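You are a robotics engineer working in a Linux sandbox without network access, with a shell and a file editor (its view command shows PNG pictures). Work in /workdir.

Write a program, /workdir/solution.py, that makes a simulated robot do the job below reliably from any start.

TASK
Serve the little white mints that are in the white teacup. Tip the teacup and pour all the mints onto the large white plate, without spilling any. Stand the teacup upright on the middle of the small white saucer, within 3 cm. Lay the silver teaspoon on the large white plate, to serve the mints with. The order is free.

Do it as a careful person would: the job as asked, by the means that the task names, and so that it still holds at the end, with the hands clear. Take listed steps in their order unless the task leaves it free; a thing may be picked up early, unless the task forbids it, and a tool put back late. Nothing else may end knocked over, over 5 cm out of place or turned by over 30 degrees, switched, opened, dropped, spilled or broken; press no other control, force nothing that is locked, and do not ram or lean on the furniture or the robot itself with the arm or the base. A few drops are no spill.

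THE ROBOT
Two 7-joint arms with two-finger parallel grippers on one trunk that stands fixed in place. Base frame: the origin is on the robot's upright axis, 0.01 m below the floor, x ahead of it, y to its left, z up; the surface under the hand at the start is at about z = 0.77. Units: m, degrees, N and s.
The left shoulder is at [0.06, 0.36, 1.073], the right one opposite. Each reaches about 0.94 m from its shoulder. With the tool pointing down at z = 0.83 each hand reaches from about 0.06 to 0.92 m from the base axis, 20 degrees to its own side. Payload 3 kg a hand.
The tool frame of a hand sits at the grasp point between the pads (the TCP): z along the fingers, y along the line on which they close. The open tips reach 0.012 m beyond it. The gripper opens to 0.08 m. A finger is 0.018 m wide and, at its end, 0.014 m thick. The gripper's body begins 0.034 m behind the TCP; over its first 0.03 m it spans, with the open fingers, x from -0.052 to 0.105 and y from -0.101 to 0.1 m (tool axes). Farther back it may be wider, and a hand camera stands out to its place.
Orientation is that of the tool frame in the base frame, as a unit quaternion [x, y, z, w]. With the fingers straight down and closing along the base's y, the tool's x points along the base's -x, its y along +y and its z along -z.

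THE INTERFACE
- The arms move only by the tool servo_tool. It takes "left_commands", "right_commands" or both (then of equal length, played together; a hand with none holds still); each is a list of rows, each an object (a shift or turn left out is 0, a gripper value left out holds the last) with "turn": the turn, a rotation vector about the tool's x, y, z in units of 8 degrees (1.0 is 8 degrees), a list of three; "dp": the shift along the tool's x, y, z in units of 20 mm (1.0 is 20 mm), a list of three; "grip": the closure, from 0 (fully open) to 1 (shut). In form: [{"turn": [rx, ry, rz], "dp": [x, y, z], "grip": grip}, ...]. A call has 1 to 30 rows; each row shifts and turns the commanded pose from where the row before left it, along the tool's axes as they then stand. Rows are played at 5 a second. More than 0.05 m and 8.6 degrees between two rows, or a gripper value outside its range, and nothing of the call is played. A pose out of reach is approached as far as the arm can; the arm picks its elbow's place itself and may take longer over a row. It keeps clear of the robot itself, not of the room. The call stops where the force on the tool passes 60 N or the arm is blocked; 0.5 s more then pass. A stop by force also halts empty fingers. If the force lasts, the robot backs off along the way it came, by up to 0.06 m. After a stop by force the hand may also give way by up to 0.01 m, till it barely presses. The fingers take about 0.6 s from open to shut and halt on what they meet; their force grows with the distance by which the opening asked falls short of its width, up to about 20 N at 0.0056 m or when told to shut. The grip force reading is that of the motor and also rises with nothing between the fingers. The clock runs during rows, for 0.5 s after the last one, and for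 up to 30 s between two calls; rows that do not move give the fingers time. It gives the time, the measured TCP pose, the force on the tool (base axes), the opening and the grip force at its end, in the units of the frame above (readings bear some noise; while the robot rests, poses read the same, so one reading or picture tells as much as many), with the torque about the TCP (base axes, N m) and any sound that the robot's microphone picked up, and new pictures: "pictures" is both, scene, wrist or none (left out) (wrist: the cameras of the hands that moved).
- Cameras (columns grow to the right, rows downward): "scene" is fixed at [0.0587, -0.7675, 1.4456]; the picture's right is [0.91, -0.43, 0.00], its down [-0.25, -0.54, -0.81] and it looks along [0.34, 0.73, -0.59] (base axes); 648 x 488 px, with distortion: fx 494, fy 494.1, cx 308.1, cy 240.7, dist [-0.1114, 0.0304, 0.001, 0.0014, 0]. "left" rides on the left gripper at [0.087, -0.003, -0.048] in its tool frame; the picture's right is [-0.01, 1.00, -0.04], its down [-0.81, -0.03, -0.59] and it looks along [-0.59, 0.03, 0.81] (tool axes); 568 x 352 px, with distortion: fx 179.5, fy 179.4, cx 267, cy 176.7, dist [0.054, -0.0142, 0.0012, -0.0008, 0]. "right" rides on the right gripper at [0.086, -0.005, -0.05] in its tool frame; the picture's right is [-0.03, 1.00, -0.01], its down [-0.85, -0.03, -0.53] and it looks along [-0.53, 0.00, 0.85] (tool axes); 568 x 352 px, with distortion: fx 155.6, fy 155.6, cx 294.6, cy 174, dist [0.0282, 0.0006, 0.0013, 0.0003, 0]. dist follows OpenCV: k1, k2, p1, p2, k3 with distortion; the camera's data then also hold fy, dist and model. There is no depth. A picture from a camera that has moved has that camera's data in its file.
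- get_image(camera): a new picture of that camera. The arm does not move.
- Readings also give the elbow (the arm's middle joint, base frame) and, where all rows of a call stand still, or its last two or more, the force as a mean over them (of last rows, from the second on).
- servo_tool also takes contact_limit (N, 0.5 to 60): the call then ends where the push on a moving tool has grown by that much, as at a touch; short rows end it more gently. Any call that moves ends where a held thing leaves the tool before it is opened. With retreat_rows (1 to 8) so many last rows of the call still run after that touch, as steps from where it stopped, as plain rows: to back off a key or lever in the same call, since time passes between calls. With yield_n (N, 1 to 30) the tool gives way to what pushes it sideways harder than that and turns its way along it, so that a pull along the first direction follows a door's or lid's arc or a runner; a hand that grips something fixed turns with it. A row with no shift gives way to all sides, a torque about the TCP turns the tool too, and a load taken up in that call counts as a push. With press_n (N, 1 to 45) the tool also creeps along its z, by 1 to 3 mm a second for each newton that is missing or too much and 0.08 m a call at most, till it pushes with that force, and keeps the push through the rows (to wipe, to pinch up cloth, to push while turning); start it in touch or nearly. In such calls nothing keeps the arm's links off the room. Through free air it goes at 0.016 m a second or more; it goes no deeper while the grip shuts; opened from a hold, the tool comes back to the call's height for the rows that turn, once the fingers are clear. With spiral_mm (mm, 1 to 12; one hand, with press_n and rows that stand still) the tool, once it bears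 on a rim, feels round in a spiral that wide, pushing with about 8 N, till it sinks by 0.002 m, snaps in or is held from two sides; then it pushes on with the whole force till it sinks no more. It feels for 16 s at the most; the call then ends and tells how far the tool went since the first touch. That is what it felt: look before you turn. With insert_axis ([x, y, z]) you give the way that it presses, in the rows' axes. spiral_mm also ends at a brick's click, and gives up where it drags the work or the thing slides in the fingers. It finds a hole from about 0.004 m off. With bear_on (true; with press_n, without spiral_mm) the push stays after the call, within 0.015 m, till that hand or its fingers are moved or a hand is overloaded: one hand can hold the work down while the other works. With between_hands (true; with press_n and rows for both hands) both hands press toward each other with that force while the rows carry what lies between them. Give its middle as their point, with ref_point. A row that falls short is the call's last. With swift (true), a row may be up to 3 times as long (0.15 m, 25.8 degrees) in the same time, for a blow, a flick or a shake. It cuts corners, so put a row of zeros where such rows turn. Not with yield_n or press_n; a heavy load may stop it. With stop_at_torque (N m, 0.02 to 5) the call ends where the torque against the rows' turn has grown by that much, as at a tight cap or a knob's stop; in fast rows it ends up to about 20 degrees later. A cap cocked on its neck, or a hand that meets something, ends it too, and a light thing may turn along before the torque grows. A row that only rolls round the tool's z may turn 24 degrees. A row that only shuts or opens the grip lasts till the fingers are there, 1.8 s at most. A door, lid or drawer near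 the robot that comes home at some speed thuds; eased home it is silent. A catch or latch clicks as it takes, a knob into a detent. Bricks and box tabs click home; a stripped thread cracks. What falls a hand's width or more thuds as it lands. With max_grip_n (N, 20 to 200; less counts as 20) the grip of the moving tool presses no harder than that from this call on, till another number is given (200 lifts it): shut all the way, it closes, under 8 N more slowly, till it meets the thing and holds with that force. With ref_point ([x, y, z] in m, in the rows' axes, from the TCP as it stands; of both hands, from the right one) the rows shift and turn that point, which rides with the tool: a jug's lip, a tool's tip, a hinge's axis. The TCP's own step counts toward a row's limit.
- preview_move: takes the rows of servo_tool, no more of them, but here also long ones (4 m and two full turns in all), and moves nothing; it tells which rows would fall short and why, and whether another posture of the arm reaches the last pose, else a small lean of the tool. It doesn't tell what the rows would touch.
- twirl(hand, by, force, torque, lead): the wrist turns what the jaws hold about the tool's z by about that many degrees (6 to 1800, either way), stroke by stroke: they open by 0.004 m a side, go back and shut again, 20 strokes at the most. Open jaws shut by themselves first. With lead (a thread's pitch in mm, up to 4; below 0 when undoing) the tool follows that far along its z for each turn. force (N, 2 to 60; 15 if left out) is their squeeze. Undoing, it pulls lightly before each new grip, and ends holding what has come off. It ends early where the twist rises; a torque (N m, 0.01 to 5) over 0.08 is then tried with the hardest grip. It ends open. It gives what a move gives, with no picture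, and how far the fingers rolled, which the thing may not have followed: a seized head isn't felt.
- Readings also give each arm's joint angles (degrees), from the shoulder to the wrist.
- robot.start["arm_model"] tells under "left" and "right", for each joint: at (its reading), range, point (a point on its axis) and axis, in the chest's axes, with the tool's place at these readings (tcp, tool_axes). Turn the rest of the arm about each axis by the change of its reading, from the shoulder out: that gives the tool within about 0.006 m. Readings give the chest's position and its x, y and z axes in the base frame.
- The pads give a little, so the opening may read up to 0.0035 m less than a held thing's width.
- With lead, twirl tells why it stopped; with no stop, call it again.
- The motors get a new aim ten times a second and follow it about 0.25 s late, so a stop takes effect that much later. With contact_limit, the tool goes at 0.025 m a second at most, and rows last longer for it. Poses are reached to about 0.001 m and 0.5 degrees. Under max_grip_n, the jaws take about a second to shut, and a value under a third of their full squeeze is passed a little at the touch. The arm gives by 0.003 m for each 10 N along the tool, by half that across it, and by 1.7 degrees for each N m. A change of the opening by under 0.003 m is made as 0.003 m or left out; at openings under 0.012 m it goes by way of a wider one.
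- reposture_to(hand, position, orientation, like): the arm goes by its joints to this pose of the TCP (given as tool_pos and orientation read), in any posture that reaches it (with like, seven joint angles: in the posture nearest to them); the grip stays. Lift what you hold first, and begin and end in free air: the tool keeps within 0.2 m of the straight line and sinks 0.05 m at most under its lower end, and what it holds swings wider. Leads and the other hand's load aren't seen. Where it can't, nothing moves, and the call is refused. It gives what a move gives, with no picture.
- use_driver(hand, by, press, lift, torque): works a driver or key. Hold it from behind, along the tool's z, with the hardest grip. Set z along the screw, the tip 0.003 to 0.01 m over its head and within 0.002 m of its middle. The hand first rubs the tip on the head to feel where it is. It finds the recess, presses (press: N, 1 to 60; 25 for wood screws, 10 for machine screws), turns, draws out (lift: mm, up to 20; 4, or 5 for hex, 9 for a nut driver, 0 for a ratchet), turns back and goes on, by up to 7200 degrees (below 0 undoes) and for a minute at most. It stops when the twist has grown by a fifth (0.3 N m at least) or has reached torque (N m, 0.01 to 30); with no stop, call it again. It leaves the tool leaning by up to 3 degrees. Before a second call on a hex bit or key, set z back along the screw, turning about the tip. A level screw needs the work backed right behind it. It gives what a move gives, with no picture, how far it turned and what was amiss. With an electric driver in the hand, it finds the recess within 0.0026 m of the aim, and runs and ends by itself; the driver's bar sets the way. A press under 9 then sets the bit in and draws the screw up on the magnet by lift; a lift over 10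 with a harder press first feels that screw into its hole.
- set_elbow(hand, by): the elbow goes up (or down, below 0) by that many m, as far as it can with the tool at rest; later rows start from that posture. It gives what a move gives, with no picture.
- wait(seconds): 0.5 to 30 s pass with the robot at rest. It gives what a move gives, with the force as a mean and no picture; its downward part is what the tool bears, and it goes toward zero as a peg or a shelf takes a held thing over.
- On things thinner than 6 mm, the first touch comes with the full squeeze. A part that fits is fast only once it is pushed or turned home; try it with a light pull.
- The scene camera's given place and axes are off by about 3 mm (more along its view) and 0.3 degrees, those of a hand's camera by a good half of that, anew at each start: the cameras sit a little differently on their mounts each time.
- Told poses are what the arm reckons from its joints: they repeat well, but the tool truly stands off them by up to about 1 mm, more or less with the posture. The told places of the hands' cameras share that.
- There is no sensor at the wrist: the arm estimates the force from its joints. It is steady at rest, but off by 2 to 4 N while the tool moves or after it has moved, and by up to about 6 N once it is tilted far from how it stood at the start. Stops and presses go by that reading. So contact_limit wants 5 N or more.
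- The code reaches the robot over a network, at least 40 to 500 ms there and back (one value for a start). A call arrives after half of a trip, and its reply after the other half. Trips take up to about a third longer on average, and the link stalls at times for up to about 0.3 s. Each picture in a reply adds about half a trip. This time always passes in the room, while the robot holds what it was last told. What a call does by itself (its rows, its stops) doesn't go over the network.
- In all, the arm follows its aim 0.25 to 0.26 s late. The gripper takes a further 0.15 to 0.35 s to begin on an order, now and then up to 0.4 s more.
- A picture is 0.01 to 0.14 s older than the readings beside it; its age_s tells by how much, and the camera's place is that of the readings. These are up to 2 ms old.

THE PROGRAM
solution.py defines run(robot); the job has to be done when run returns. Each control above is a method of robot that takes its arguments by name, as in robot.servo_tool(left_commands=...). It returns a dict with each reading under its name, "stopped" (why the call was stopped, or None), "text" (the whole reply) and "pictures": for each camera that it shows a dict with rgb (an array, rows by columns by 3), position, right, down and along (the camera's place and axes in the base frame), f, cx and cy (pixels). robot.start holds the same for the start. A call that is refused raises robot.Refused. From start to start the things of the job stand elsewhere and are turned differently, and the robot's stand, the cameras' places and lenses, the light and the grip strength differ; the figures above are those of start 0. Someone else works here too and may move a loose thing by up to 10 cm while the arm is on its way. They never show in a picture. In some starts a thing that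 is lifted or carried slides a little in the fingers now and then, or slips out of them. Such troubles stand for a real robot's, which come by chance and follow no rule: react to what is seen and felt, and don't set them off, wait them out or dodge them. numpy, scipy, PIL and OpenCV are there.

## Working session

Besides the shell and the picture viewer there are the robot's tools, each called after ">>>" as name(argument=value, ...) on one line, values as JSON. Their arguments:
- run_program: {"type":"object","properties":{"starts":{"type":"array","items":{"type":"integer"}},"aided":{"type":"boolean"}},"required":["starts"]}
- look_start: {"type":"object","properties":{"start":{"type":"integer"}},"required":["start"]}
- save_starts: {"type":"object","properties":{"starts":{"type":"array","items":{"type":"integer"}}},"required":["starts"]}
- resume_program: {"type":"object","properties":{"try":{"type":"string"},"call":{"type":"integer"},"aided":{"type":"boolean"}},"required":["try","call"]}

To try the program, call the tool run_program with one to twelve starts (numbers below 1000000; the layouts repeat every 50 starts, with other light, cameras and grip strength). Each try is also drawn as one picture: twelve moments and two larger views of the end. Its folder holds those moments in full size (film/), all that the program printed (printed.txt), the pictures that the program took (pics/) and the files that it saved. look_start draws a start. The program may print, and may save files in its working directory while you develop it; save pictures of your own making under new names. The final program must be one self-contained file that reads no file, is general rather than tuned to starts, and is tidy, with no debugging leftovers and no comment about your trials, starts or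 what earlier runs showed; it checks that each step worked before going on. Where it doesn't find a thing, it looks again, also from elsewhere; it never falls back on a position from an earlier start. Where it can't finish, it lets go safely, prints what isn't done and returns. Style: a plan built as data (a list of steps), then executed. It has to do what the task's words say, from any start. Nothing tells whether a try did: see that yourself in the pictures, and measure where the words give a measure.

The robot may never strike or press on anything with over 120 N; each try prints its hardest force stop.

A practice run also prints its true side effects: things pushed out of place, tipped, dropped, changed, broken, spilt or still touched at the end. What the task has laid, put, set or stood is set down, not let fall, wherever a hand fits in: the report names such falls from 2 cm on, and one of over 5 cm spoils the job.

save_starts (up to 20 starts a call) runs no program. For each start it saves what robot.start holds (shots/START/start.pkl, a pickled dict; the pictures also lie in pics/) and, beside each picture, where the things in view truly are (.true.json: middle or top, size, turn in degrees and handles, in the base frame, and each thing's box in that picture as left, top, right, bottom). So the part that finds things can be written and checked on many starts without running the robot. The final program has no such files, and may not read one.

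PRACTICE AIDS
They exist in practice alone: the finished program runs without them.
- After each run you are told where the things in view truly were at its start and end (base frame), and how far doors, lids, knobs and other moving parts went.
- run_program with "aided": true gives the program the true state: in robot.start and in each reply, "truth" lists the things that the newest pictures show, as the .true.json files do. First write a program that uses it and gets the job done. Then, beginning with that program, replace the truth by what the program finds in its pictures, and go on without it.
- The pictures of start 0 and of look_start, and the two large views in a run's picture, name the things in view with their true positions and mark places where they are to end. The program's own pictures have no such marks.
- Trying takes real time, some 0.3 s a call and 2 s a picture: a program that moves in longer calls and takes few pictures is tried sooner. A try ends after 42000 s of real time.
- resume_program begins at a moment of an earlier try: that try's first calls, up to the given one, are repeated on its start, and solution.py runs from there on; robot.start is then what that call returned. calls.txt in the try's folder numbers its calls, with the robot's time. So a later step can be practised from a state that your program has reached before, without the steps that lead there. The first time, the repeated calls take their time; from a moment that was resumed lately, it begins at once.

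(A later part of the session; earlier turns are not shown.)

```bash
cd /workdir && cat src/p1_geometry.py src/p3_vision.py src/p4_things.py
```

```text
"""Serve the mints: pour them from the teacup onto the plate, stand the cup on the
saucer and lay the teaspoon on the plate.

Poses are 4 x 4 matrices in the base frame; lengths are in m and angles in degrees.
"""
import contextlib
import functools
import itertools
from collections import namedtuple

import cv2
import numpy as np
from numpy.linalg import inv, norm
from scipy import ndimage, optimize
from scipy.spatial.transform import Rotation


# ---------------------------------------------------------------- geometry

def unit(v):
    return v / np.maximum(norm(v, axis=-1, keepdims=True), 1e-9)


def dot(a, b):
    return (a * b).sum(-1)


def wrap(angle):
    return (angle + 180) % 360 - 180


def heading(angle):
    """Level unit vector(s) at this bearing."""
    a = np.radians(angle)
    return np.stack([np.cos(a), np.sin(a), np.zeros_like(a)], -1)


def bearing(v):
    return np.degrees(np.arctan2(v[..., 1], v[..., 0]))


def gap(a, b):
    """Distance between places as seen from above."""
    return norm(np.asarray(a)[..., :2] - np.asarray(b)[..., :2], axis=-1)


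def shift(x=0.0, y=0.0, z=0.0):
    pose = np.eye(4)
    pose[:3, 3] = x, y, z
    return pose


def turn(axis, angle):
    i, j = {"x": (1, 2), "y": (2, 0), "z": (0, 1)}[axis]
    c, s, _ = heading(angle)
    pose = np.eye(4)
    pose[[i, i, j, j], [i, j, i, j]] = c, -s, s, c
    return pose


def pose_of(place, rotation):
    pose = shift(*place)
    pose[:3, :3] = rotation.as_matrix()
    return pose


def at_height(poses, z):
    poses = np.array(poses)
    poses[..., 2, 3] = z
    return poses


def raised(poses, *rises):
    """Each pose at several heights above itself."""
    return np.stack([shift(z=rise) @ poses for rise in rises], -3)


def carried(poses, points):
    """Where points that ride with a pose (or with each of many poses) lie."""
    return points @ np.swapaxes(poses[..., :3, :3], -1, -2) + poses[..., None, :3, 3]


def angle_between(a, b):
    return np.degrees(Rotation.from_matrix(a[:3, :3].T @ b[:3, :3]).magnitude())


def box(xs, ys, zs, spacing=1.0):
    """Points on the faces of a box."""
    ticks = [np.linspace(a, b, int(np.ceil(abs(b - a) / spacing)) + 1) for a, b in (xs, ys, zs)]
    points = np.stack(np.meshgrid(*ticks, indexing="ij"), -1)
    outer = np.ones(points.shape[:3], bool)
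    outer[1:-1, 1:-1, 1:-1] = False
    return points[outer]


def in_parts(items, size):
    return [items[first:first + size] for first in range(0, len(items), size)]


def lathe(profile, count=24):
    """Points on circles about z, one circle for each (radius, z)."""
    around = heading(np.arange(count) * 360 / count)
    return np.vstack([around * radius + [0, 0, z] for radius, z in profile])


# ---------------------------------------------------------------- pictures

def blur(image, sigma):
    return cv2.GaussianBlur(image, (0, 0), sigma)


def doubled(angle):
    """A direction (in radians) as a vector that is the same for both of its senses."""
    return np.stack([np.cos(2 * angle), np.sin(2 * angle)], -1).astype(np.float32)


class Grid:
    """A level raster; rows run along x and columns along y."""

    def __init__(self, low, high, step=0.002):
        self.low, self.step = np.array(low[:2], float), step
        self.shape = tuple(int(n) for n in np.ceil((np.array(high[:2]) - self.low) / step))
        self.places = self.low + np.moveaxis(np.indices(self.shape), 0, -1) * step

    @classmethod
    def around(cls, place, reach, step=0.002):
        return cls(np.array(place[:2]) - reach, np.array(place[:2]) + reach, step)

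    def cells(self, places):
        return np.round((places[..., :2] - self.low) / self.step).clip(-1, self.shape).astype(np.int16)

    def peaks(self, score, apart, least):
        """The places and scores of the local bests, the best one first."""
        tops = (score == ndimage.maximum_filter(score, int(2 * apart / self.step))) & (score > least)
        return [(self.places[tops][i], score[tops][i]) for i in np.argsort(-score[tops])]


class View:
    """A picture freed of its distortion, with its edges; `hidden` lists solids to mask out."""

    def __init__(self, picture, hidden=(), zoom=1.5):
        self.eye = np.array(picture["position"], float)
        self.axes = np.array([picture["right"], picture["down"], picture["along"]], float)
        lens = np.array([[picture["f"], 0, picture["cx"]],
                         [0, picture.get("fy", picture["f"]), picture["cy"]], [0, 0, 1]])
        self.lens = np.diag([zoom, zoom, 1]) @ lens
        rows, columns = picture["rgb"].shape[:2]
        u, v = cv2.initUndistortRectifyMap(lens, np.array(picture.get("dist", [0] * 5), float), None, self.lens,
                                           (int(columns * zoom), int(rows * zoom)), cv2.CV_32FC1)
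        rgb = cv2.remap(blur(np.float32(picture["rgb"]), 0.45 / zoom), u, v, cv2.INTER_CUBIC,
                        borderMode=cv2.BORDER_REPLICATE)
        light = np.log(rgb.clip(0, 255) + np.float32(20))
        self.grey = light.mean(2)
        self.valid = ((u > 1) & (v > 1) & (u < columns - 2) & (v < rows - 2)).astype(np.uint8)
        for points in hidden:
            cv2.fillConvexPoly(self.valid, cv2.convexHull(self.project(points).astype(np.int32)), 0)
        self.edges, self.level_edges = self.find_edges(light)

    def find_edges(self, light):
        """Thin edges of brightness or colour: with their directions in the picture, and with
        those they would have as level lines. A third layer says how much each pixel counts."""
        layers = np.dstack([blur(self.grey, 1.0), 1.4 * blur(light[..., 0] - light[..., 2], 1.6),
                            2 * blur(light[..., 1] - self.grey, 1.6)])
        du, dv = cv2.Sobel(layers, cv2.CV_32F, 1, 0) / 8, cv2.Sobel(layers, cv2.CV_32F, 0, 1) / 8
        a, b = (du * du - dv * dv).sum(2), (2 * du * dv).sum(2)
        slope, angle = np.sqrt(np.hypot(a, b)), np.arctan2(b, a) / 2
        du, dv = np.cos(angle), np.sin(angle)
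        v, u = np.indices(slope.shape, np.float32)
        beside = np.maximum(*(cv2.remap(slope, u + k * du, v + k * dv, cv2.INTER_LINEAR) for k in (-1, 1)))
        grain = max(3.5 * np.median(slope), 0.008)
        strength = ((slope >= beside) * self.valid * slope**2 / (slope**2 + grain**2))[..., None]
        x, y = (u - self.lens[0, 2]) / self.lens[0, 0], (v - self.lens[1, 2]) / self.lens[1, 1]
        across = np.radians(bearing(np.dstack([du, dv, -du * x - dv * y]) @ self.axes))
        weight = self.valid * self.steepness(np.dstack([x, y, np.ones_like(x)]) @ self.axes)
        level = 2.8 * blur(strength * doubled(across), 1.2) * weight[..., None]
        return (np.dstack([2.8 * blur(strength * doubled(angle), 1.2), self.valid]).astype(np.float32),
                np.dstack([level, weight]).astype(np.float32))

    @staticmethod
    def steepness(rays):
        """Rays from above count in full, grazing ones hardly."""
        return np.clip((-unit(rays)[..., 2] - 0.5) / 0.35, 0.02, 1)

    def project(self, points):
        seen = (points - self.eye) @ (self.lens @ self.axes).T
        return np.where(seen[..., 2:] > 0.005, seen[..., :2] / np.maximum(seen[..., 2:], 0.005), -99)

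    def sample(self, image, points):
        pixels = self.project(points).astype(np.float32).reshape(-1, points.shape[-2], 2)
        return cv2.remap(image, pixels, None, cv2.INTER_LINEAR).reshape(*points.shape[:-1], -1)

    def onto(self, image, grid, z):
        """The image as it would lie on a level plane."""
        corner = np.r_[grid.low, z] - self.eye
        mapping = self.lens @ self.axes @ np.c_[[0, grid.step, 0], [grid.step, 0, 0], corner]
        return cv2.warpPerspective(image, mapping, grid.shape[::-1],
                                   flags=cv2.INTER_LINEAR | cv2.WARP_INVERSE_MAP)


def level_edges(views, grid, z, doubt=1.0):
    """The edges on which the views agree for a level plane. `doubt` damps what few views see."""
    total = sum(view.onto(view.level_edges, grid, z) for view in views)
    return total[..., :2] / (total[..., 2:] + doubt)


def ring(radius, z=0.0, count=72):
    """An outline is a pair: points, and points a little further along it."""
    angles = np.arange(count) * 360 / count
    return np.array([radius * heading(angles + ahead) + [0, 0, z] for ahead in (0, 0.5)])


def line(a, b, count):
    points = np.linspace(a, b, count)
    return np.array([points, points + 0.01 * np.subtract(b, a)])


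def correlate(edges, grid, outline):
    """How well a level outline matches the edges, for each place of its origin."""
    half = int(np.abs(outline[0, :, :2]).max() / grid.step) + 4
    kernel = np.zeros((2 * half + 1, 2 * half + 1, 2), np.float32)
    cells = np.round(outline[0, :, :2] / grid.step).astype(int) + half
    np.add.at(kernel, tuple(cells.T), -doubled(np.radians(bearing(outline[1] - outline[0]))) / len(cells))
    kernel = blur(kernel, 0.6)
    return sum(cv2.filter2D(edges[..., k], -1, kernel[..., k], borderType=cv2.BORDER_CONSTANT) for k in (0, 1))


def silhouette(view, points, count=60):
    """The outline that a convex solid shows to a view."""
    pixels = view.project(points).astype(np.float32)
    corners = cv2.convexHull(pixels, returnPoints=False)[:, 0]
    corners = np.r_[corners, corners[0]]
    lengths = np.r_[0, np.cumsum(norm(np.diff(pixels[corners], axis=0), axis=1))]
    marks = (np.arange(count) + [[0], [0.1]]) * lengths[-1] / count
    return np.stack([np.interp(marks, lengths, values) for values in points[corners].T], -1)


def support(views, outline, from_above=True):
    """How well the views' edges bear out an outline in space: about 0 if not, up to 1."""
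    agreed = counted = 0
    for view in views:
        pixels = view.project(outline)
        found = view.sample(view.edges, outline[0])
        weight = view.steepness(outline[0] - view.eye) if from_above else 1
        agreed -= dot(weight, dot(found[..., :2], doubled(np.radians(bearing(pixels[1] - pixels[0])))))
        counted += dot(weight, found[..., 2])
    return agreed / np.maximum(counted, outline.shape[-2] / 2)


def refine(score, guess, steps):
    """The values near a guess with the best score, and that score."""
    guess, steps = np.array(guess, float), np.array(steps)
    best = optimize.minimize(
        lambda k: -score(*(guess + k * steps)), np.zeros(len(steps)), method="Nelder-Mead",
        options={"initial_simplex": np.eye(len(steps) + 1)[:, 1:], "xatol": 0.05, "fatol": 1e-3})
    return guess + best.x * steps, -best.fun


# ---------------------------------------------------------------- the things on the table

TABLE = Grid((0.16, -0.74), (1.08, 0.62))
TABLE_HEIGHTS = np.arange(0.735, 0.795, 0.003)

# Round things: the circles (radius, height) by which each is known, and its solid shape.
ROUND_THINGS = {
    "plate": ([(0.1, 0.019)], [(0.1, 0.02)]),
    "saucer": ([(0.0745, 0.019)], [(0.075, 0.02)]),
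    "cup": ([(0.0415, 0.062), (0.0415, 0.062), (0.0415, 0.033)], [(0.043, 0.062)]),
    "mug": ([(0.037, 0.093), (0.037, 0.093), (0.037, 0.002)], [(0.04, 0.096)]),
    "tumbler": ([(0.0385, 0.09), (0.0385, 0.09), (0.0355, 0.002)], [(0.04, 0.094)]),
    "timer": ([(0.028, 0.006), (0.0175, 0.021), (0.0265, 0.116)], [(0.029, 0.13)]),
    "sugar bowl": ([(0.046, 0.03), (0.0385, 0.066), (0.0085, 0.087)],
                   [(0.045, 0.052), (0.04, 0.07), (0.028, 0.08), (0.01, 0.095)]),
    "teapot": ([(0.0715, 0.052), (0.061, 0.099), (0.043, 0.114)],
               [(0.071, 0.085), (0.06, 0.11), (0.044, 0.13), (0.012, 0.15)]),
}
SIZES = (0.95, 0.975, 1.0, 1.025, 1.05)
DISHES = ("plate", "saucer")
CUP_PROFILE = [(0.0205, 0.0), (0.029, 0.012), (0.036, 0.022), (0.0402, 0.034), (0.043, 0.062)]
CUP_RADIUS, CUP_HEIGHT = CUP_PROFILE[-1]
CUP_BODY = lathe(CUP_PROFILE)
CUP_HANDLE = np.array([(0.047, 0, 0.054), (0.056, 0, 0.054), (0.065, 0, 0.045), (0.065, 0, 0.032),
                       (0.053, 0, 0.023)])
PLATE_FLOOR, DISH_RIM = 0.007, 0.02
LEVELS = (0, PLATE_FLOOR)    # a thing stands on the table or in a dish
LEEWAY = 0.011    # a thing that seems this far off may not have moved at all

# The spoon lies along x with its bowl ahead. Stem: (x, half width, height).
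SPOON_STEM = np.array([(-0.069, 0.0035, 0.003), (-0.04, 0.004, 0.005), (0.018, 0.0022, 0.013)])
SPOON_BOWL = ring(1.0, count=40) * [0.023, 0.0145, 0] + [0.046, 0, 0.012]
SPOON_SIDES = np.hstack([line(a * [1, side, 1], b * [1, side, 1], int((b - a)[0] / 0.003))
                         for a, b in zip(SPOON_STEM, SPOON_STEM[1:]) for side in (1, -1)])
SPOON_OUTLINE = np.hstack([SPOON_SIDES, SPOON_BOWL])


class Scan:
    """What a set of views shows on one part of the table."""

    def __init__(self, views, grid, table, doubt=1.0):
        self.views, self.grid, self.table, self.doubt = views, grid, table, doubt
        self.layers = {}

    def edges(self, height):
        if height not in self.layers:
            self.layers[height] = level_edges(self.views, self.grid, self.table + height, self.doubt)
        return self.layers[height]

    def match(self, kind, size=1.0):
        return np.mean([correlate(self.edges(z), self.grid, ring(radius * size, count=200))
                        for radius, z in ROUND_THINGS[kind][0]], 0)

    def round_things(self):
        """(kind, place, size, score) of the round things, the clearest first."""
        guesses = []
        for kind, size in itertools.product(ROUND_THINGS, SIZES):
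            score = self.match(kind, size) * (1 - 3 * abs(size - 1))
            least = 0.1 if kind == "teapot" else 0.14
            guesses += [(kind, place, size, value) for place, value in self.grid.peaks(score, 0.03, least)]
        found = []
        for kind, place, size, score in sorted(guesses, key=lambda guess: -guess[3]):
            if all(gap(place, other[1]) > 0.85 * (radius_of(kind) + radius_of(other[0]))
                   or "cup" in (kind, other[0]) and {kind, other[0]} & {"plate", "saucer"} for other in found):
                found.append((kind, place, size, score))
        return found

    def spoon(self):
        """The pose of the likeliest spoon, and its score."""
        edges = self.edges(0.008)
        busy = blur(norm(edges, axis=-1), 2)
        beyond = np.hstack([line((-0.11, side, 0), (-0.08, side, 0), 12) for side in (0.0035, -0.0035)])
        found = []
        for yaw in range(0, 360, 4):
            stem, bowl, tail = (np.maximum(correlate(edges, self.grid, carried(turn("z", yaw), outline)), 0)
                                for outline in (SPOON_SIDES, SPOON_BOWL, beyond))
            flanks = sum(np.roll(busy, -np.round(point[:2] / self.grid.step).astype(int), (0, 1))
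                         for point in carried(turn("z", yaw), box((-0.05, -0.01), (-0.017, 0.017), (0, 0))))
            score = np.sqrt(stem * bowl) - tail / 4 - flanks / 8
            place = self.grid.places.reshape(-1, 2)[score.argmax()]
            found.append((shift(*place, self.table) @ turn("z", yaw), score.max()))
        return max(found, key=lambda spoon: spoon[1])

    def heights(self):
        """The top of whatever stands on each place, where at least three of the views put
        one of their edges there."""
        levels = np.arange(0, 0.16, 0.004)
        volume = np.zeros((len(levels), *self.grid.shape, 2), np.float16)
        for layer, z in zip(volume, levels):
            layer[:] = blur(level_edges(self.views, self.grid, self.table + z, 2.0), 0.7)
        votes = np.zeros(volume.shape[:3], np.uint8)
        for view in self.views:
            v, u = np.nonzero(norm(view.level_edges[..., :2], axis=-1) > 0.3)
            rays = np.c_[u, v, np.ones(len(u))] @ inv(view.lens @ view.axes).T
            cells = np.stack([self.grid.cells(view.eye + rays / rays[:, 2:] * (self.table + z - view.eye[2]))
                              for z in levels], 1)
            inside = ((cells >= 0) & (cells < self.grid.shape)).all((1, 2))
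            cells, own = cells[inside], unit(view.level_edges[v[inside], u[inside], :2])
            score = dot(volume[np.arange(len(levels)), cells[..., 0], cells[..., 1]], own[:, None])
            best = score.argmax(1)
            rival = np.where(abs(np.arange(len(levels)) - best[:, None]) > 3, score, 0).max(1)
            sure = np.nonzero(score.max(1) > np.maximum(0.16, 1.25 * rival))[0]
            hits = np.zeros_like(votes)
            hits[(best[sure], *cells[sure, best[sure]].T)] = 1
            votes += ndimage.maximum_filter(hits, (2, 2, 2))
        return ((votes >= 3) * levels[:, None, None].astype(np.float32)).max(0)


def radius_of(kind):
    return ROUND_THINGS[kind][1][0][0]


def fit_rim(views, kind, place, table, size=1.0):
    """The middle of a round thing's foot, its size against the catalogue's, and the score."""
    radius, height = ROUND_THINGS[kind][0][0]
    widths = (-0.0014, 0.0014) if kind == "cup" else (0,)

    def score(x, y, z, r):
        return support(views, np.hstack([ring(r + width, height, 48) for width in widths]) + [x, y, z])

    (x, y, z, r), value = refine(score, (*place[:2], table, radius * size), (0.0015, 0.0015, 0.002, 0.001))
    return np.array([x, y, z]), r / radius, value


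def fit_spoon(views, pose):
    """The spoon's pose, refined, and the score."""
    def placed(x, y, yaw):
        return pose @ shift(x, y) @ turn("z", yaw)

    best, score = refine(lambda *values: support(views, carried(placed(*values), SPOON_OUTLINE)),
                         (0, 0, 0), (0.002, 0.0015, 2))
    return placed(*best), score


def handle_bearing(views, foot):
    """Which way the cup's handle points."""
    sides = np.hstack([line(a + [0, side, 0], b + [0, side, 0], 5)
                       for a, b in zip(CUP_HANDLE, CUP_HANDLE[1:]) for side in (0.005, -0.005)])
    bearings = np.arange(-180, 180, 2)
    scores = [support(views, carried(shift(*foot) @ turn("z", b), sides)) for b in bearings]
    return bearings[np.argmax(scores)]


def find(kind, scans):
    """The pose of one of the job's things in the scan that shows it best, or None if none does."""
    if kind == "spoon":
        pose, score = max((scan.spoon() for scan in scans), key=lambda found: found[1])
        return fit_spoon(scans[0].views, pose)[0] if score > 0.19 else None
    scores = np.array([np.max([scan.match(kind, size) for size in SIZES], 0) for scan in scans])
    if scores.max() < 0.22:
        return None
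    level, *cell = np.unravel_index(scores.argmax(), scores.shape)
    scan = scans[level]
    foot = fit_rim(scan.views, kind, scan.grid.places[tuple(cell)], scan.table)[0]
    return shift(*foot) @ turn("z", handle_bearing(scan.views, foot) if kind == "cup" else 0)


def offset_seen(view, kind, pose):
    """How far from its pose a close view shows a thing; None if the view has the place but not the thing."""
    if kind == "cup":
        outline = silhouette(view, carried(pose, CUP_BODY))
    else:
        outline = carried(pose, SPOON_OUTLINE if kind == "spoon" else ring(*ROUND_THINGS[kind][0][0]))
    if view.sample(view.valid, outline[0]).mean() < 0.3:
        return np.zeros(3)
    steps = np.arange(-0.111, 0.112, 0.003) if kind in DISHES else np.arange(-0.04, 0.041, 0.002)
    offsets = np.array(list(itertools.product(steps, steps, (-0.0045, -0.0015, 0.0015, 0.0045))))
    scores = np.concatenate([support([view], outline[:, None] + some[:, None], from_above=False)
                             for some in in_parts(offsets, 2000)])
    scores[gap(offsets, (0, 0)) > LEEWAY] *= 0.8
    return offsets[scores.argmax()] if scores.max() > 0.22 else None


def fit_cup(view, pose_for, spans):
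    """The values within their spans whose pose of the cup a close view bears out best, and the score."""
    def misfit(values):
        return -support([view], silhouette(view, carried(pose_for(*values), CUP_BODY)), from_above=False)

    fit = optimize.differential_evolution(misfit, spans, maxiter=50, seed=0, polish=False)
    return fit.x, -fit.fun


def find_mints(views, middle, radius):
    """The places of the small bright spots that the views show within a circle."""
    grid, spots, width = Grid.around(middle, radius + 0.012, 0.001), [], 2.6
    for view in views:
        light = view.onto(view.grey, grid, middle[2])
        xx, xy, yy = (ndimage.gaussian_filter(light - light.mean(), width, order) * width**2
                      for order in ((2, 0), (1, 1), (0, 2)))
        spots.append(-(xx + yy) / 2 - np.hypot((xx - yy) / 2, xy))
    peaks = grid.peaks(np.mean(spots, 0) * (gap(grid.places, middle) < radius), 0.004, 0.018)
    return np.reshape([place for place, _ in peaks], (-1, 2))


def table_height(views):
    """The height at which the rims of the two dishes come out sharpest."""
    return max(TABLE_HEIGHTS, key=lambda z: sum(map(np.max, map(Scan(views, TABLE, z).match, DISHES))))
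```

```bash
cd /workdir && cat src/p5_rig.py src/p6_room.py; cat dev/t23.py; cat dev/itab.py; ls runs | tail -30
```

```text
# ---------------------------------------------------------------- the robot

class Trouble(Exception):
    """A step did not work out."""


class Rig:
    """Moves the hands through absolute poses and takes pictures."""

    def __init__(self, robot):
        self.robot = robot
        self.readings = robot.start
        self.arms = {name: Arm(name, robot.start, self.pose(name), robot.start["pictures"][name])
                     for name in HANDS}

    def pose(self, hand):
        return pose_of(self.readings[hand + "_tool_pos"],
                       Rotation.from_quat(self.readings[hand + "_orientation"]))

    def opening(self, hand):
        return self.readings[hand + "_opening"]

    def is_at(self, hand, pose):
        now = self.pose(hand)
        return norm(now[:3, 3] - pose[:3, 3]) < 0.008 and angle_between(now, pose) < 3

    def rows(self, hand, poses):
        rows, before = [], self.pose(hand)
        for pose in poses:
            step = inv(before) @ pose
            rows.append({"dp": (step[:3, 3] / 0.02).tolist(),
                         "turn": (Rotation.from_matrix(step[:3, :3]).as_rotvec(degrees=True) / 8).tolist()})
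            before = pose
        return rows

    def play(self, rows_by_hand, **options):
        """Plays rows for one or both hands; tells why they were stopped, if they were."""
        count = max(map(len, rows_by_hand.values()))
        for first in range(0, count, 30):
            commands = {hand + "_commands": (rows + [{}] * (count - len(rows)))[first:first + 30]
                        for hand, rows in rows_by_hand.items()}
            self.readings = self.robot.servo_tool(**commands, **options)
            if self.readings["stopped"]:
                break
        return self.readings["stopped"]

    def follow(self, hand, poses, **options):
        """Takes the tool through closely spaced poses and checks that it got there."""
        for part in in_parts(poses, 20):
            reason = self.play({hand: self.rows(hand, part)}, **options)
            if reason or not self.is_at(hand, part[-1]):
                raise Trouble(reason or f"the {hand} hand fell short of its aim")
            self.raise_elbow(hand)

    def raise_elbow(self, hand):
        """Brings an elbow that has drifted aside back on top, where the plans count on it."""
        sunk = self.arms[hand].elbow_height(self.pose(hand)) - self.readings[hand + "_elbow"][2]
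        if sunk > 0.014:
            with contextlib.suppress(self.robot.Refused):
                self.readings = self.robot.set_elbow(hand=hand, by=float(sunk))

    def untwist(self, hand):
        """In free air: undoes a twist that the arm has gathered."""
        like = self.arms[hand].posture(self.pose(hand))[0]
        if abs(like - self.readings[hand + "_joint angles"])[2:].max() > 25:
            with contextlib.suppress(self.robot.Refused):
                self.readings = self.robot.reposture_to(
                    hand=hand, position=self.readings[hand + "_tool_pos"],
                    orientation=self.readings[hand + "_orientation"], like=like.tolist())

    def move(self, hand, *stations, step=0.03, swing=6.5, **options):
        self.follow(hand, self.arms[hand].route([self.pose(hand), *stations], step, swing), **options)

    def lift(self, hand, by, step=0.01):
        self.move(hand, shift(z=by) @ self.pose(hand), step=step)

    def feel_down(self, hand, pose):
        """Goes slowly toward a pose; tells whether a touch stopped the tool on the way."""
        way = self.arms[hand].route([self.pose(hand), pose], step=0.0015)
        return bool(self.play({hand: self.rows(hand, way)}, contact_limit=6))

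    def lower(self, hand, pose, slack):
        """Lowers the tool to a pose, or to a touch within `slack` above it; tells whether it touched."""
        for _ in range(3):
            touched = self.feel_down(hand, pose)
            if self.pose(hand)[2, 3] < pose[2, 3] + slack:
                return touched
        raise Trouble("something is in the way under the hand")

    def touch_down(self, hand, pose, slack):
        """Lowers the tool until it bears on something, within `slack` of the pose's height."""
        if not self.lower(hand, shift(z=-slack) @ pose, 2 * slack):
            raise Trouble("nothing was felt under the hand")

    def grip(self, hand, opening, by_way_of=()):
        if abs(self.opening(hand) - opening) > 0.002:
            self.play({hand: [{"grip": 1 - min(width / FULL_OPENING, 1)} for width in (*by_way_of, *[opening] * 3)]})

    def view(self, hand, load=None, **options):
        """A new view from a hand's camera, without the hand itself and the points of its load."""
        solids = [PALM, *finger_blocks(self.opening(hand)), *([] if load is None else [load])]
        picture = self.robot.get_image(camera=hand)["pictures"][hand]
        return View(picture, [carried(self.pose(hand), points) for points in solids], **options)


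# ---------------------------------------------------------------- free space

# The things of the job as upright cylinders (radius, height), and the two that are carried as points.
BULK = {"plate": (0.102, 0.026), "saucer": (0.077, 0.026), "cup": (0.07, 0.063), "spoon": (0.072, 0.015)}
SHAPES = {
    "cup": np.vstack([CUP_BODY, CUP_HANDLE + [0.005, 0, 0]]),
    "spoon": np.vstack([SPOON_SIDES[0, ::3], SPOON_BOWL[0, ::3], [(0.046, 0, 0)],
                        [(-0.066, sway, 0.003) for sway in (-0.012, 0.012)]]),
}
CARRY_HEIGHT = 0.026
BLOCKED = 100.0    # the cost of a pose that can't be taken


def obstacle_heights(scan, round_things, places):
    """The height of what has to stay where it is, for each place of the scan."""
    heights, cells = scan.heights(), scan.grid.places
    heights[heights < 0.014] = 0
    for kind, place, size, _ in round_things:
        if kind not in BULK:
            heights[gap(cells, place) < radius_of(kind) * size + 0.01] = 0
    for kind in (*DISHES, "cup"):
        heights[gap(cells, places[kind][:3, 3]) < BULK[kind][0] + 0.015] = 0
    for point in carried(places["spoon"], SHAPES["spoon"]):
        heights[(gap(cells, point) < 0.015) & (heights < 0.04)] = 0
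    patches, _ = ndimage.label(ndimage.binary_dilation(heights > 0, iterations=3))
    heights[np.bincount(patches.ravel(), (heights > 0).ravel())[patches] < 20] = 0
    for kind, place, size, _ in round_things:
        for radius, top in ROUND_THINGS[kind][1] if kind not in BULK else ():
            heights = np.maximum(heights, top * (gap(cells, place) < radius * size))
    return heights


class Room:
    """Knows where things are, and which poses and paths are in easy reach and clear of them."""

    CELL = np.array([2 * TABLE.step, 2 * TABLE.step, 0.005])

    def __init__(self, table, places, heights):
        self.table, self.places = table, {}
        for kind, pose in places.items():
            self.put(kind, pose)
        self.mints = {kind: np.zeros((0, 2)) for kind in ("cup", "plate")}
        self.origin = np.r_[TABLE.low, table]
        free = np.arange(0.002, 0.25, self.CELL[2]) > heights[::2, ::2, None]
        self.distance = ndimage.distance_transform_edt(free, self.CELL).astype(np.float32) - 0.001

    def dishes_under(self, pose):
        return [dish for dish in DISHES if gap(pose[:3, 3], self.places[dish][:3, 3]) < BULK[dish][0]]

    def put(self, kind, pose):
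        """Notes where a thing stands, level on the table or in a dish."""
        level = PLATE_FLOOR if kind not in DISHES and self.dishes_under(pose) else 0
        self.places[kind] = shift(*pose[:2, 3], self.table + level) @ turn("z", bearing(pose[:3, 0]))

    def clearance(self, points, ignore):
        cells = np.clip(np.rint((points - self.origin) / self.CELL), 0, np.array(self.distance.shape) - 1)
        clear = self.distance[tuple(np.moveaxis(cells.astype(int), -1, 0))]
        for kind in self.places.keys() - set(ignore):
            foot, (radius, height) = self.places[kind][:3, 3], BULK[kind]
            clear = np.minimum(clear, np.maximum(gap(points, foot) - radius, points[..., 2] - foot[2] - height))
        return clear.min(-1)

    def comfort(self, arm, poses, opening=0.0, load=None, ignore=(), slack=0):
        """How safely the hand, with the points of its load, can take each pose: 1 with room
        to spare, and below 0 not at all."""
        points = np.vstack([arm.body, *finger_blocks(opening), *([] if load is None else [load])])
        flat = np.reshape(poses, (-1, 4, 4))
        comfort = np.minimum((arm.ease(flat) + slack) / 12, 1)
        reached = np.nonzero(comfort > 0)[0]
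        for some in np.array_split(reached, len(reached) // 500 + 1):
            placed = carried(flat[some], points)
            clear = np.minimum(self.clearance(placed, ignore),
                               self.clearance(arm.forearm(flat[some]), ignore) - FOREARM_RADIUS)
            above = placed[:, :len(arm.body), 2].min(1) - self.table
            comfort[some] = np.min([comfort[some], (clear - 0.003) / 0.018, (above - 0.005) / 0.004], 0)
        return comfort.reshape(np.shape(poses)[:-2])

    def risk_below(self, route, load, ignore):
        """The cost of the stretches where a load that slipped would land on other things or off the table."""
        front = min(place[0, 3] for place in self.places.values())
        beneath = carried(route, load) * [1, 1, 0] + [0, 0, self.table + 0.03]
        return 0.05 * (self.clearance(beneath, ignore) <= 0).sum() + np.maximum(front - route[:, 0, 3], 0).sum()

    def path(self, arm, start, goal, opening, load=None, ignore=()):
        """Closely spaced poses of a clear way. An empty hand keeps high; a load is carried low,
        round other things rather than over them, and not nearer to the table's edge than they stand."""
        if load is None:
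            cruise = max(start[2, 3], goal[2, 3], self.table + 0.16)
        else:
            cruise = goal[2, 3] - carried(goal, load)[:, 2].min() + self.table + CARRY_HEIGHT
        slack = max(5, 2 - arm.ease(start))
        direct, middle = arm.route([start, start, goal]), (start[:3, 3] + goal[:3, 3]) / 2
        detours = [np.zeros(3)] + [far * heading(b) for far in (0.1, 0.2) for b in range(0, 360, 45)]
        least, best = BLOCKED / 2, None
        for detour, share in itertools.product(detours, (0.5, 0, 1)):
            extra = norm(detour) + abs(share - 0.5) / 10
            if extra + 0.05 > least:
                break
            via = direct[round(share * (len(direct) - 1))].copy()
            via[:3, 3] = middle + detour
            route = arm.route([start, start, via, goal], 0.02, 5)
            cost, way = over_the_top(route, cruise,
                                     lambda poses: self.comfort(arm, poses, opening, load, ignore, slack))
            cost += extra + (0 if load is None else self.risk_below(route, load, ignore))
            if cost < least:
                least, best = cost, way
        if best is None:
            raise Trouble(f"the {arm.name} hand has no clear way")
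        return best


def over_the_top(route, cruise, comfort_of):
    """The cost and the poses of the best way along a route, with steps up and down where they pay."""
    first, last = route[[0, -1], 2, 3]
    levels = np.union1d(np.arange(min(first, last, cruise), max(first, last, cruise + 0.17), 0.013),
                        (first, last, cruise))
    poses = np.stack([at_height(route, z) for z in levels], 1)
    comfort = comfort_of(poses)
    comfort[0, levels >= first] -= min(comfort[0, levels == first].item() - 0.1, 0)
    costs = np.where(comfort > 0, 0.03 / np.maximum(comfort, 0.03) - 0.03, BLOCKED) + 0.2 * abs(levels - cruise)
    total, came_from = np.where(levels == first, 0, np.inf), []
    for cost in costs:
        climb = np.cumsum(cost + 1e-4) - cost / 2
        totals = (total + cost)[:, None] + abs(climb - climb[:, None])
        total = totals.min(0)
        came_from.append(totals.argmin(0))
    level, way = np.searchsorted(levels, last), []
    for column, before in zip(poses[::-1], came_from[::-1]):
        way.extend(column[np.linspace(level, before[level], abs(level - before[level]) + 1, dtype=int)])
        level = before[level]
    return total[levels == last].item(), np.array(way[-2::-1])


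from t5 import *
import multiprocessing as mp
def one(n):
    rig,room=setup(n); rng=np.random.default_rng(n); P0=room.places['spoon']; out=[]; base=room.comfort
    room.places['cup']=room.places['saucer']
    for k in range(400):
        d=heading(rng.uniform(0,360))*rng.uniform(.04,.1)
        if min(room.clearance(carried(shift(*d*s)@P0,SPOON_OUTLINE[0]),('spoon',)) for s in(.25,.5,.75,1))<.006: continue
        room.places['spoon']=shift(*d)@P0; r=[]
        for sl in(0,3):
            room.comfort=lambda *a,**k:base(*a,**{**k,'slack':sl})
            r.append(best_of(spoon_grasps(room,rig.arms['left'])).score)
            if r[-1]<=0: r[-1]=max(r[-1],best_of(spoon_grasps(room,rig.arms['right'])).score)
            if r[0]>.02: r.append(r[0]); break
        out.append((*r,*room.places['spoon'][:2,3]))
        if len(out)==10: break
    return np.reshape(out,(-1,4))
if __name__=='__main__':
    with mp.Pool(2) as p: Rs=p.map(one,range(20),1)
    for n,r in enumerate(Rs):
        if (r[:,0]<=0).any(): print(n,len(r),r[r[:,0]<=0].round(2).tolist())
    A=np.vstack(Rs); print(len(A),(A[:,:2]<=0).sum(0),(A[:,:2]<=.02).sum(0))
import sys,glob,numpy as np
R=[l.split()[1:] for a in sys.argv[1:] for f in glob.glob('/workdir/runs/%s*/log.txt'%a) for l in open(f) if l.startswith('T ')]
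M=np.array([r[0] for r in R]); A=np.array([r[1:] for r in R],float); x,skew,lean,roll,facing,t0,t1,o,tilt,d,dy=A.T
edge=(tilt>50)&(o>.6); lost=(o<=.6)|(d>25); jam=o>11
s=lambda k:'%d: e%d l%d j%d'%(k.sum(),edge[k].sum(),lost[k].sum(),jam[k].sum())
for m in sorted(set(M)):
    print(m,s(M==m))
    for n,v in(('x',x),('skew',skew),('lean',lean),('roll',abs(roll)),('t1',t1//8*8)): print('   ',n,' | '.join('%g %s'%(u,s((M==m)&(v==u))) for u in sorted(set(v[M==m]))))
for r,k in zip(R,lost|jam):
    if k: print(*r)
036_start201
036_start205
037_start160
037_start168
037_start201
037_start205
038_start168
038_start201
038_start205
038_start260
038_start262
038_start266
039_start100
039_start164
039_start252
039_start256
039_start265
039_start269
040_start20
040_start21
040_start22
040_start23
040_start24
040_start25
041_start23
042_start23
043_start201
043_start207
043_start21
043_start252
```

```bash
cd /workdir && ls runs/040_start23 runs/040_start23/film; cat runs/040_start23/printed.txt; ls runs/040_start23/pics | wc -l; sed -n 185,230p runs/040_start23/calls.txt | cut -c1-160
```

```text
runs/040_start23:
calls.txt
film
film.png
pics
printed.txt
solution.py

runs/040_start23/film:
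00_0s.png
01_65s.png
02_122s.png
03_201s.png
04_281s.png
05_450s.png
06_665s.png
07_1004s.png
08_1174s.png
09_1447s.png
10_1695s.png
11_2031s.png
Done: find the things on the table.
Done: pour all the mints onto the plate.
Done: stand the cup on the middle of the saucer.
Trying to lay the spoon on the plate: the fingers got no good hold on the spoon
Trying to lay the spoon on the plate: the spoon is not where it was
Trying to lay the spoon on the plate: the spoon is not where it was
Trying to lay the spoon on the plate: no hand can get at the spoon
Trying to lay the spoon on the plate: the spoon has moved
Trying to lay the spoon on the plate: the spoon is not where it was
Trying to lay the spoon on the plate: the spoon has moved
Trying to lay the spoon on the plate: no hand can get at the spoon
Trying to lay the spoon on the plate: the spoon is not where it was
Trying to lay the spoon on the plate: no hand can get at the spoon
NOT done: lay the spoon on the plate.
Done: see that the cup is still on the saucer.
Done: clear the hands.
636
185 375.5 s get_image
186 382.0 s servo_tool
187 386.7 s servo_tool
188 391.0 s servo_tool
189 391.1 s get_image
190 397.9 s servo_tool
191 400.4 s servo_tool
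192 400.5 s get_image
193 405.5 s servo_tool
194 407.1 s servo_tool
195 408.6 s servo_tool
196 410.2 s servo_tool
197 411.8 s servo_tool
198 413.0 s servo_tool
199 414.7 s servo_tool
200 416.3 s servo_tool
201 418.1 s servo_tool
202 427.1 s servo_tool
203 431.7 s servo_tool
204 435.3 s servo_tool
205 436.7 s set_elbow
206 438.1 s servo_tool
207 442.2 s servo_tool
208 442.3 s get_image
209 442.5 s get_image
210 444.9 s servo_tool
211 445.0 s get_image
212 445.3 s get_image
213 447.6 s servo_tool
214 447.7 s get_image
215 448.0 s get_image
216 450.2 s servo_tool
217 450.3 s get_image
218 450.6 s get_image
219 452.9 s servo_tool
220 453.1 s get_image
221 453.3 s get_image
222 455.5 s servo_tool
223 455.6 s get_image
224 455.9 s get_image
225 461.9 s servo_tool
226 462.0 s get_image
227 462.3 s get_image
228 465.1 s servo_tool
229 465.2 s get_image
230 465.5 s get_image
```

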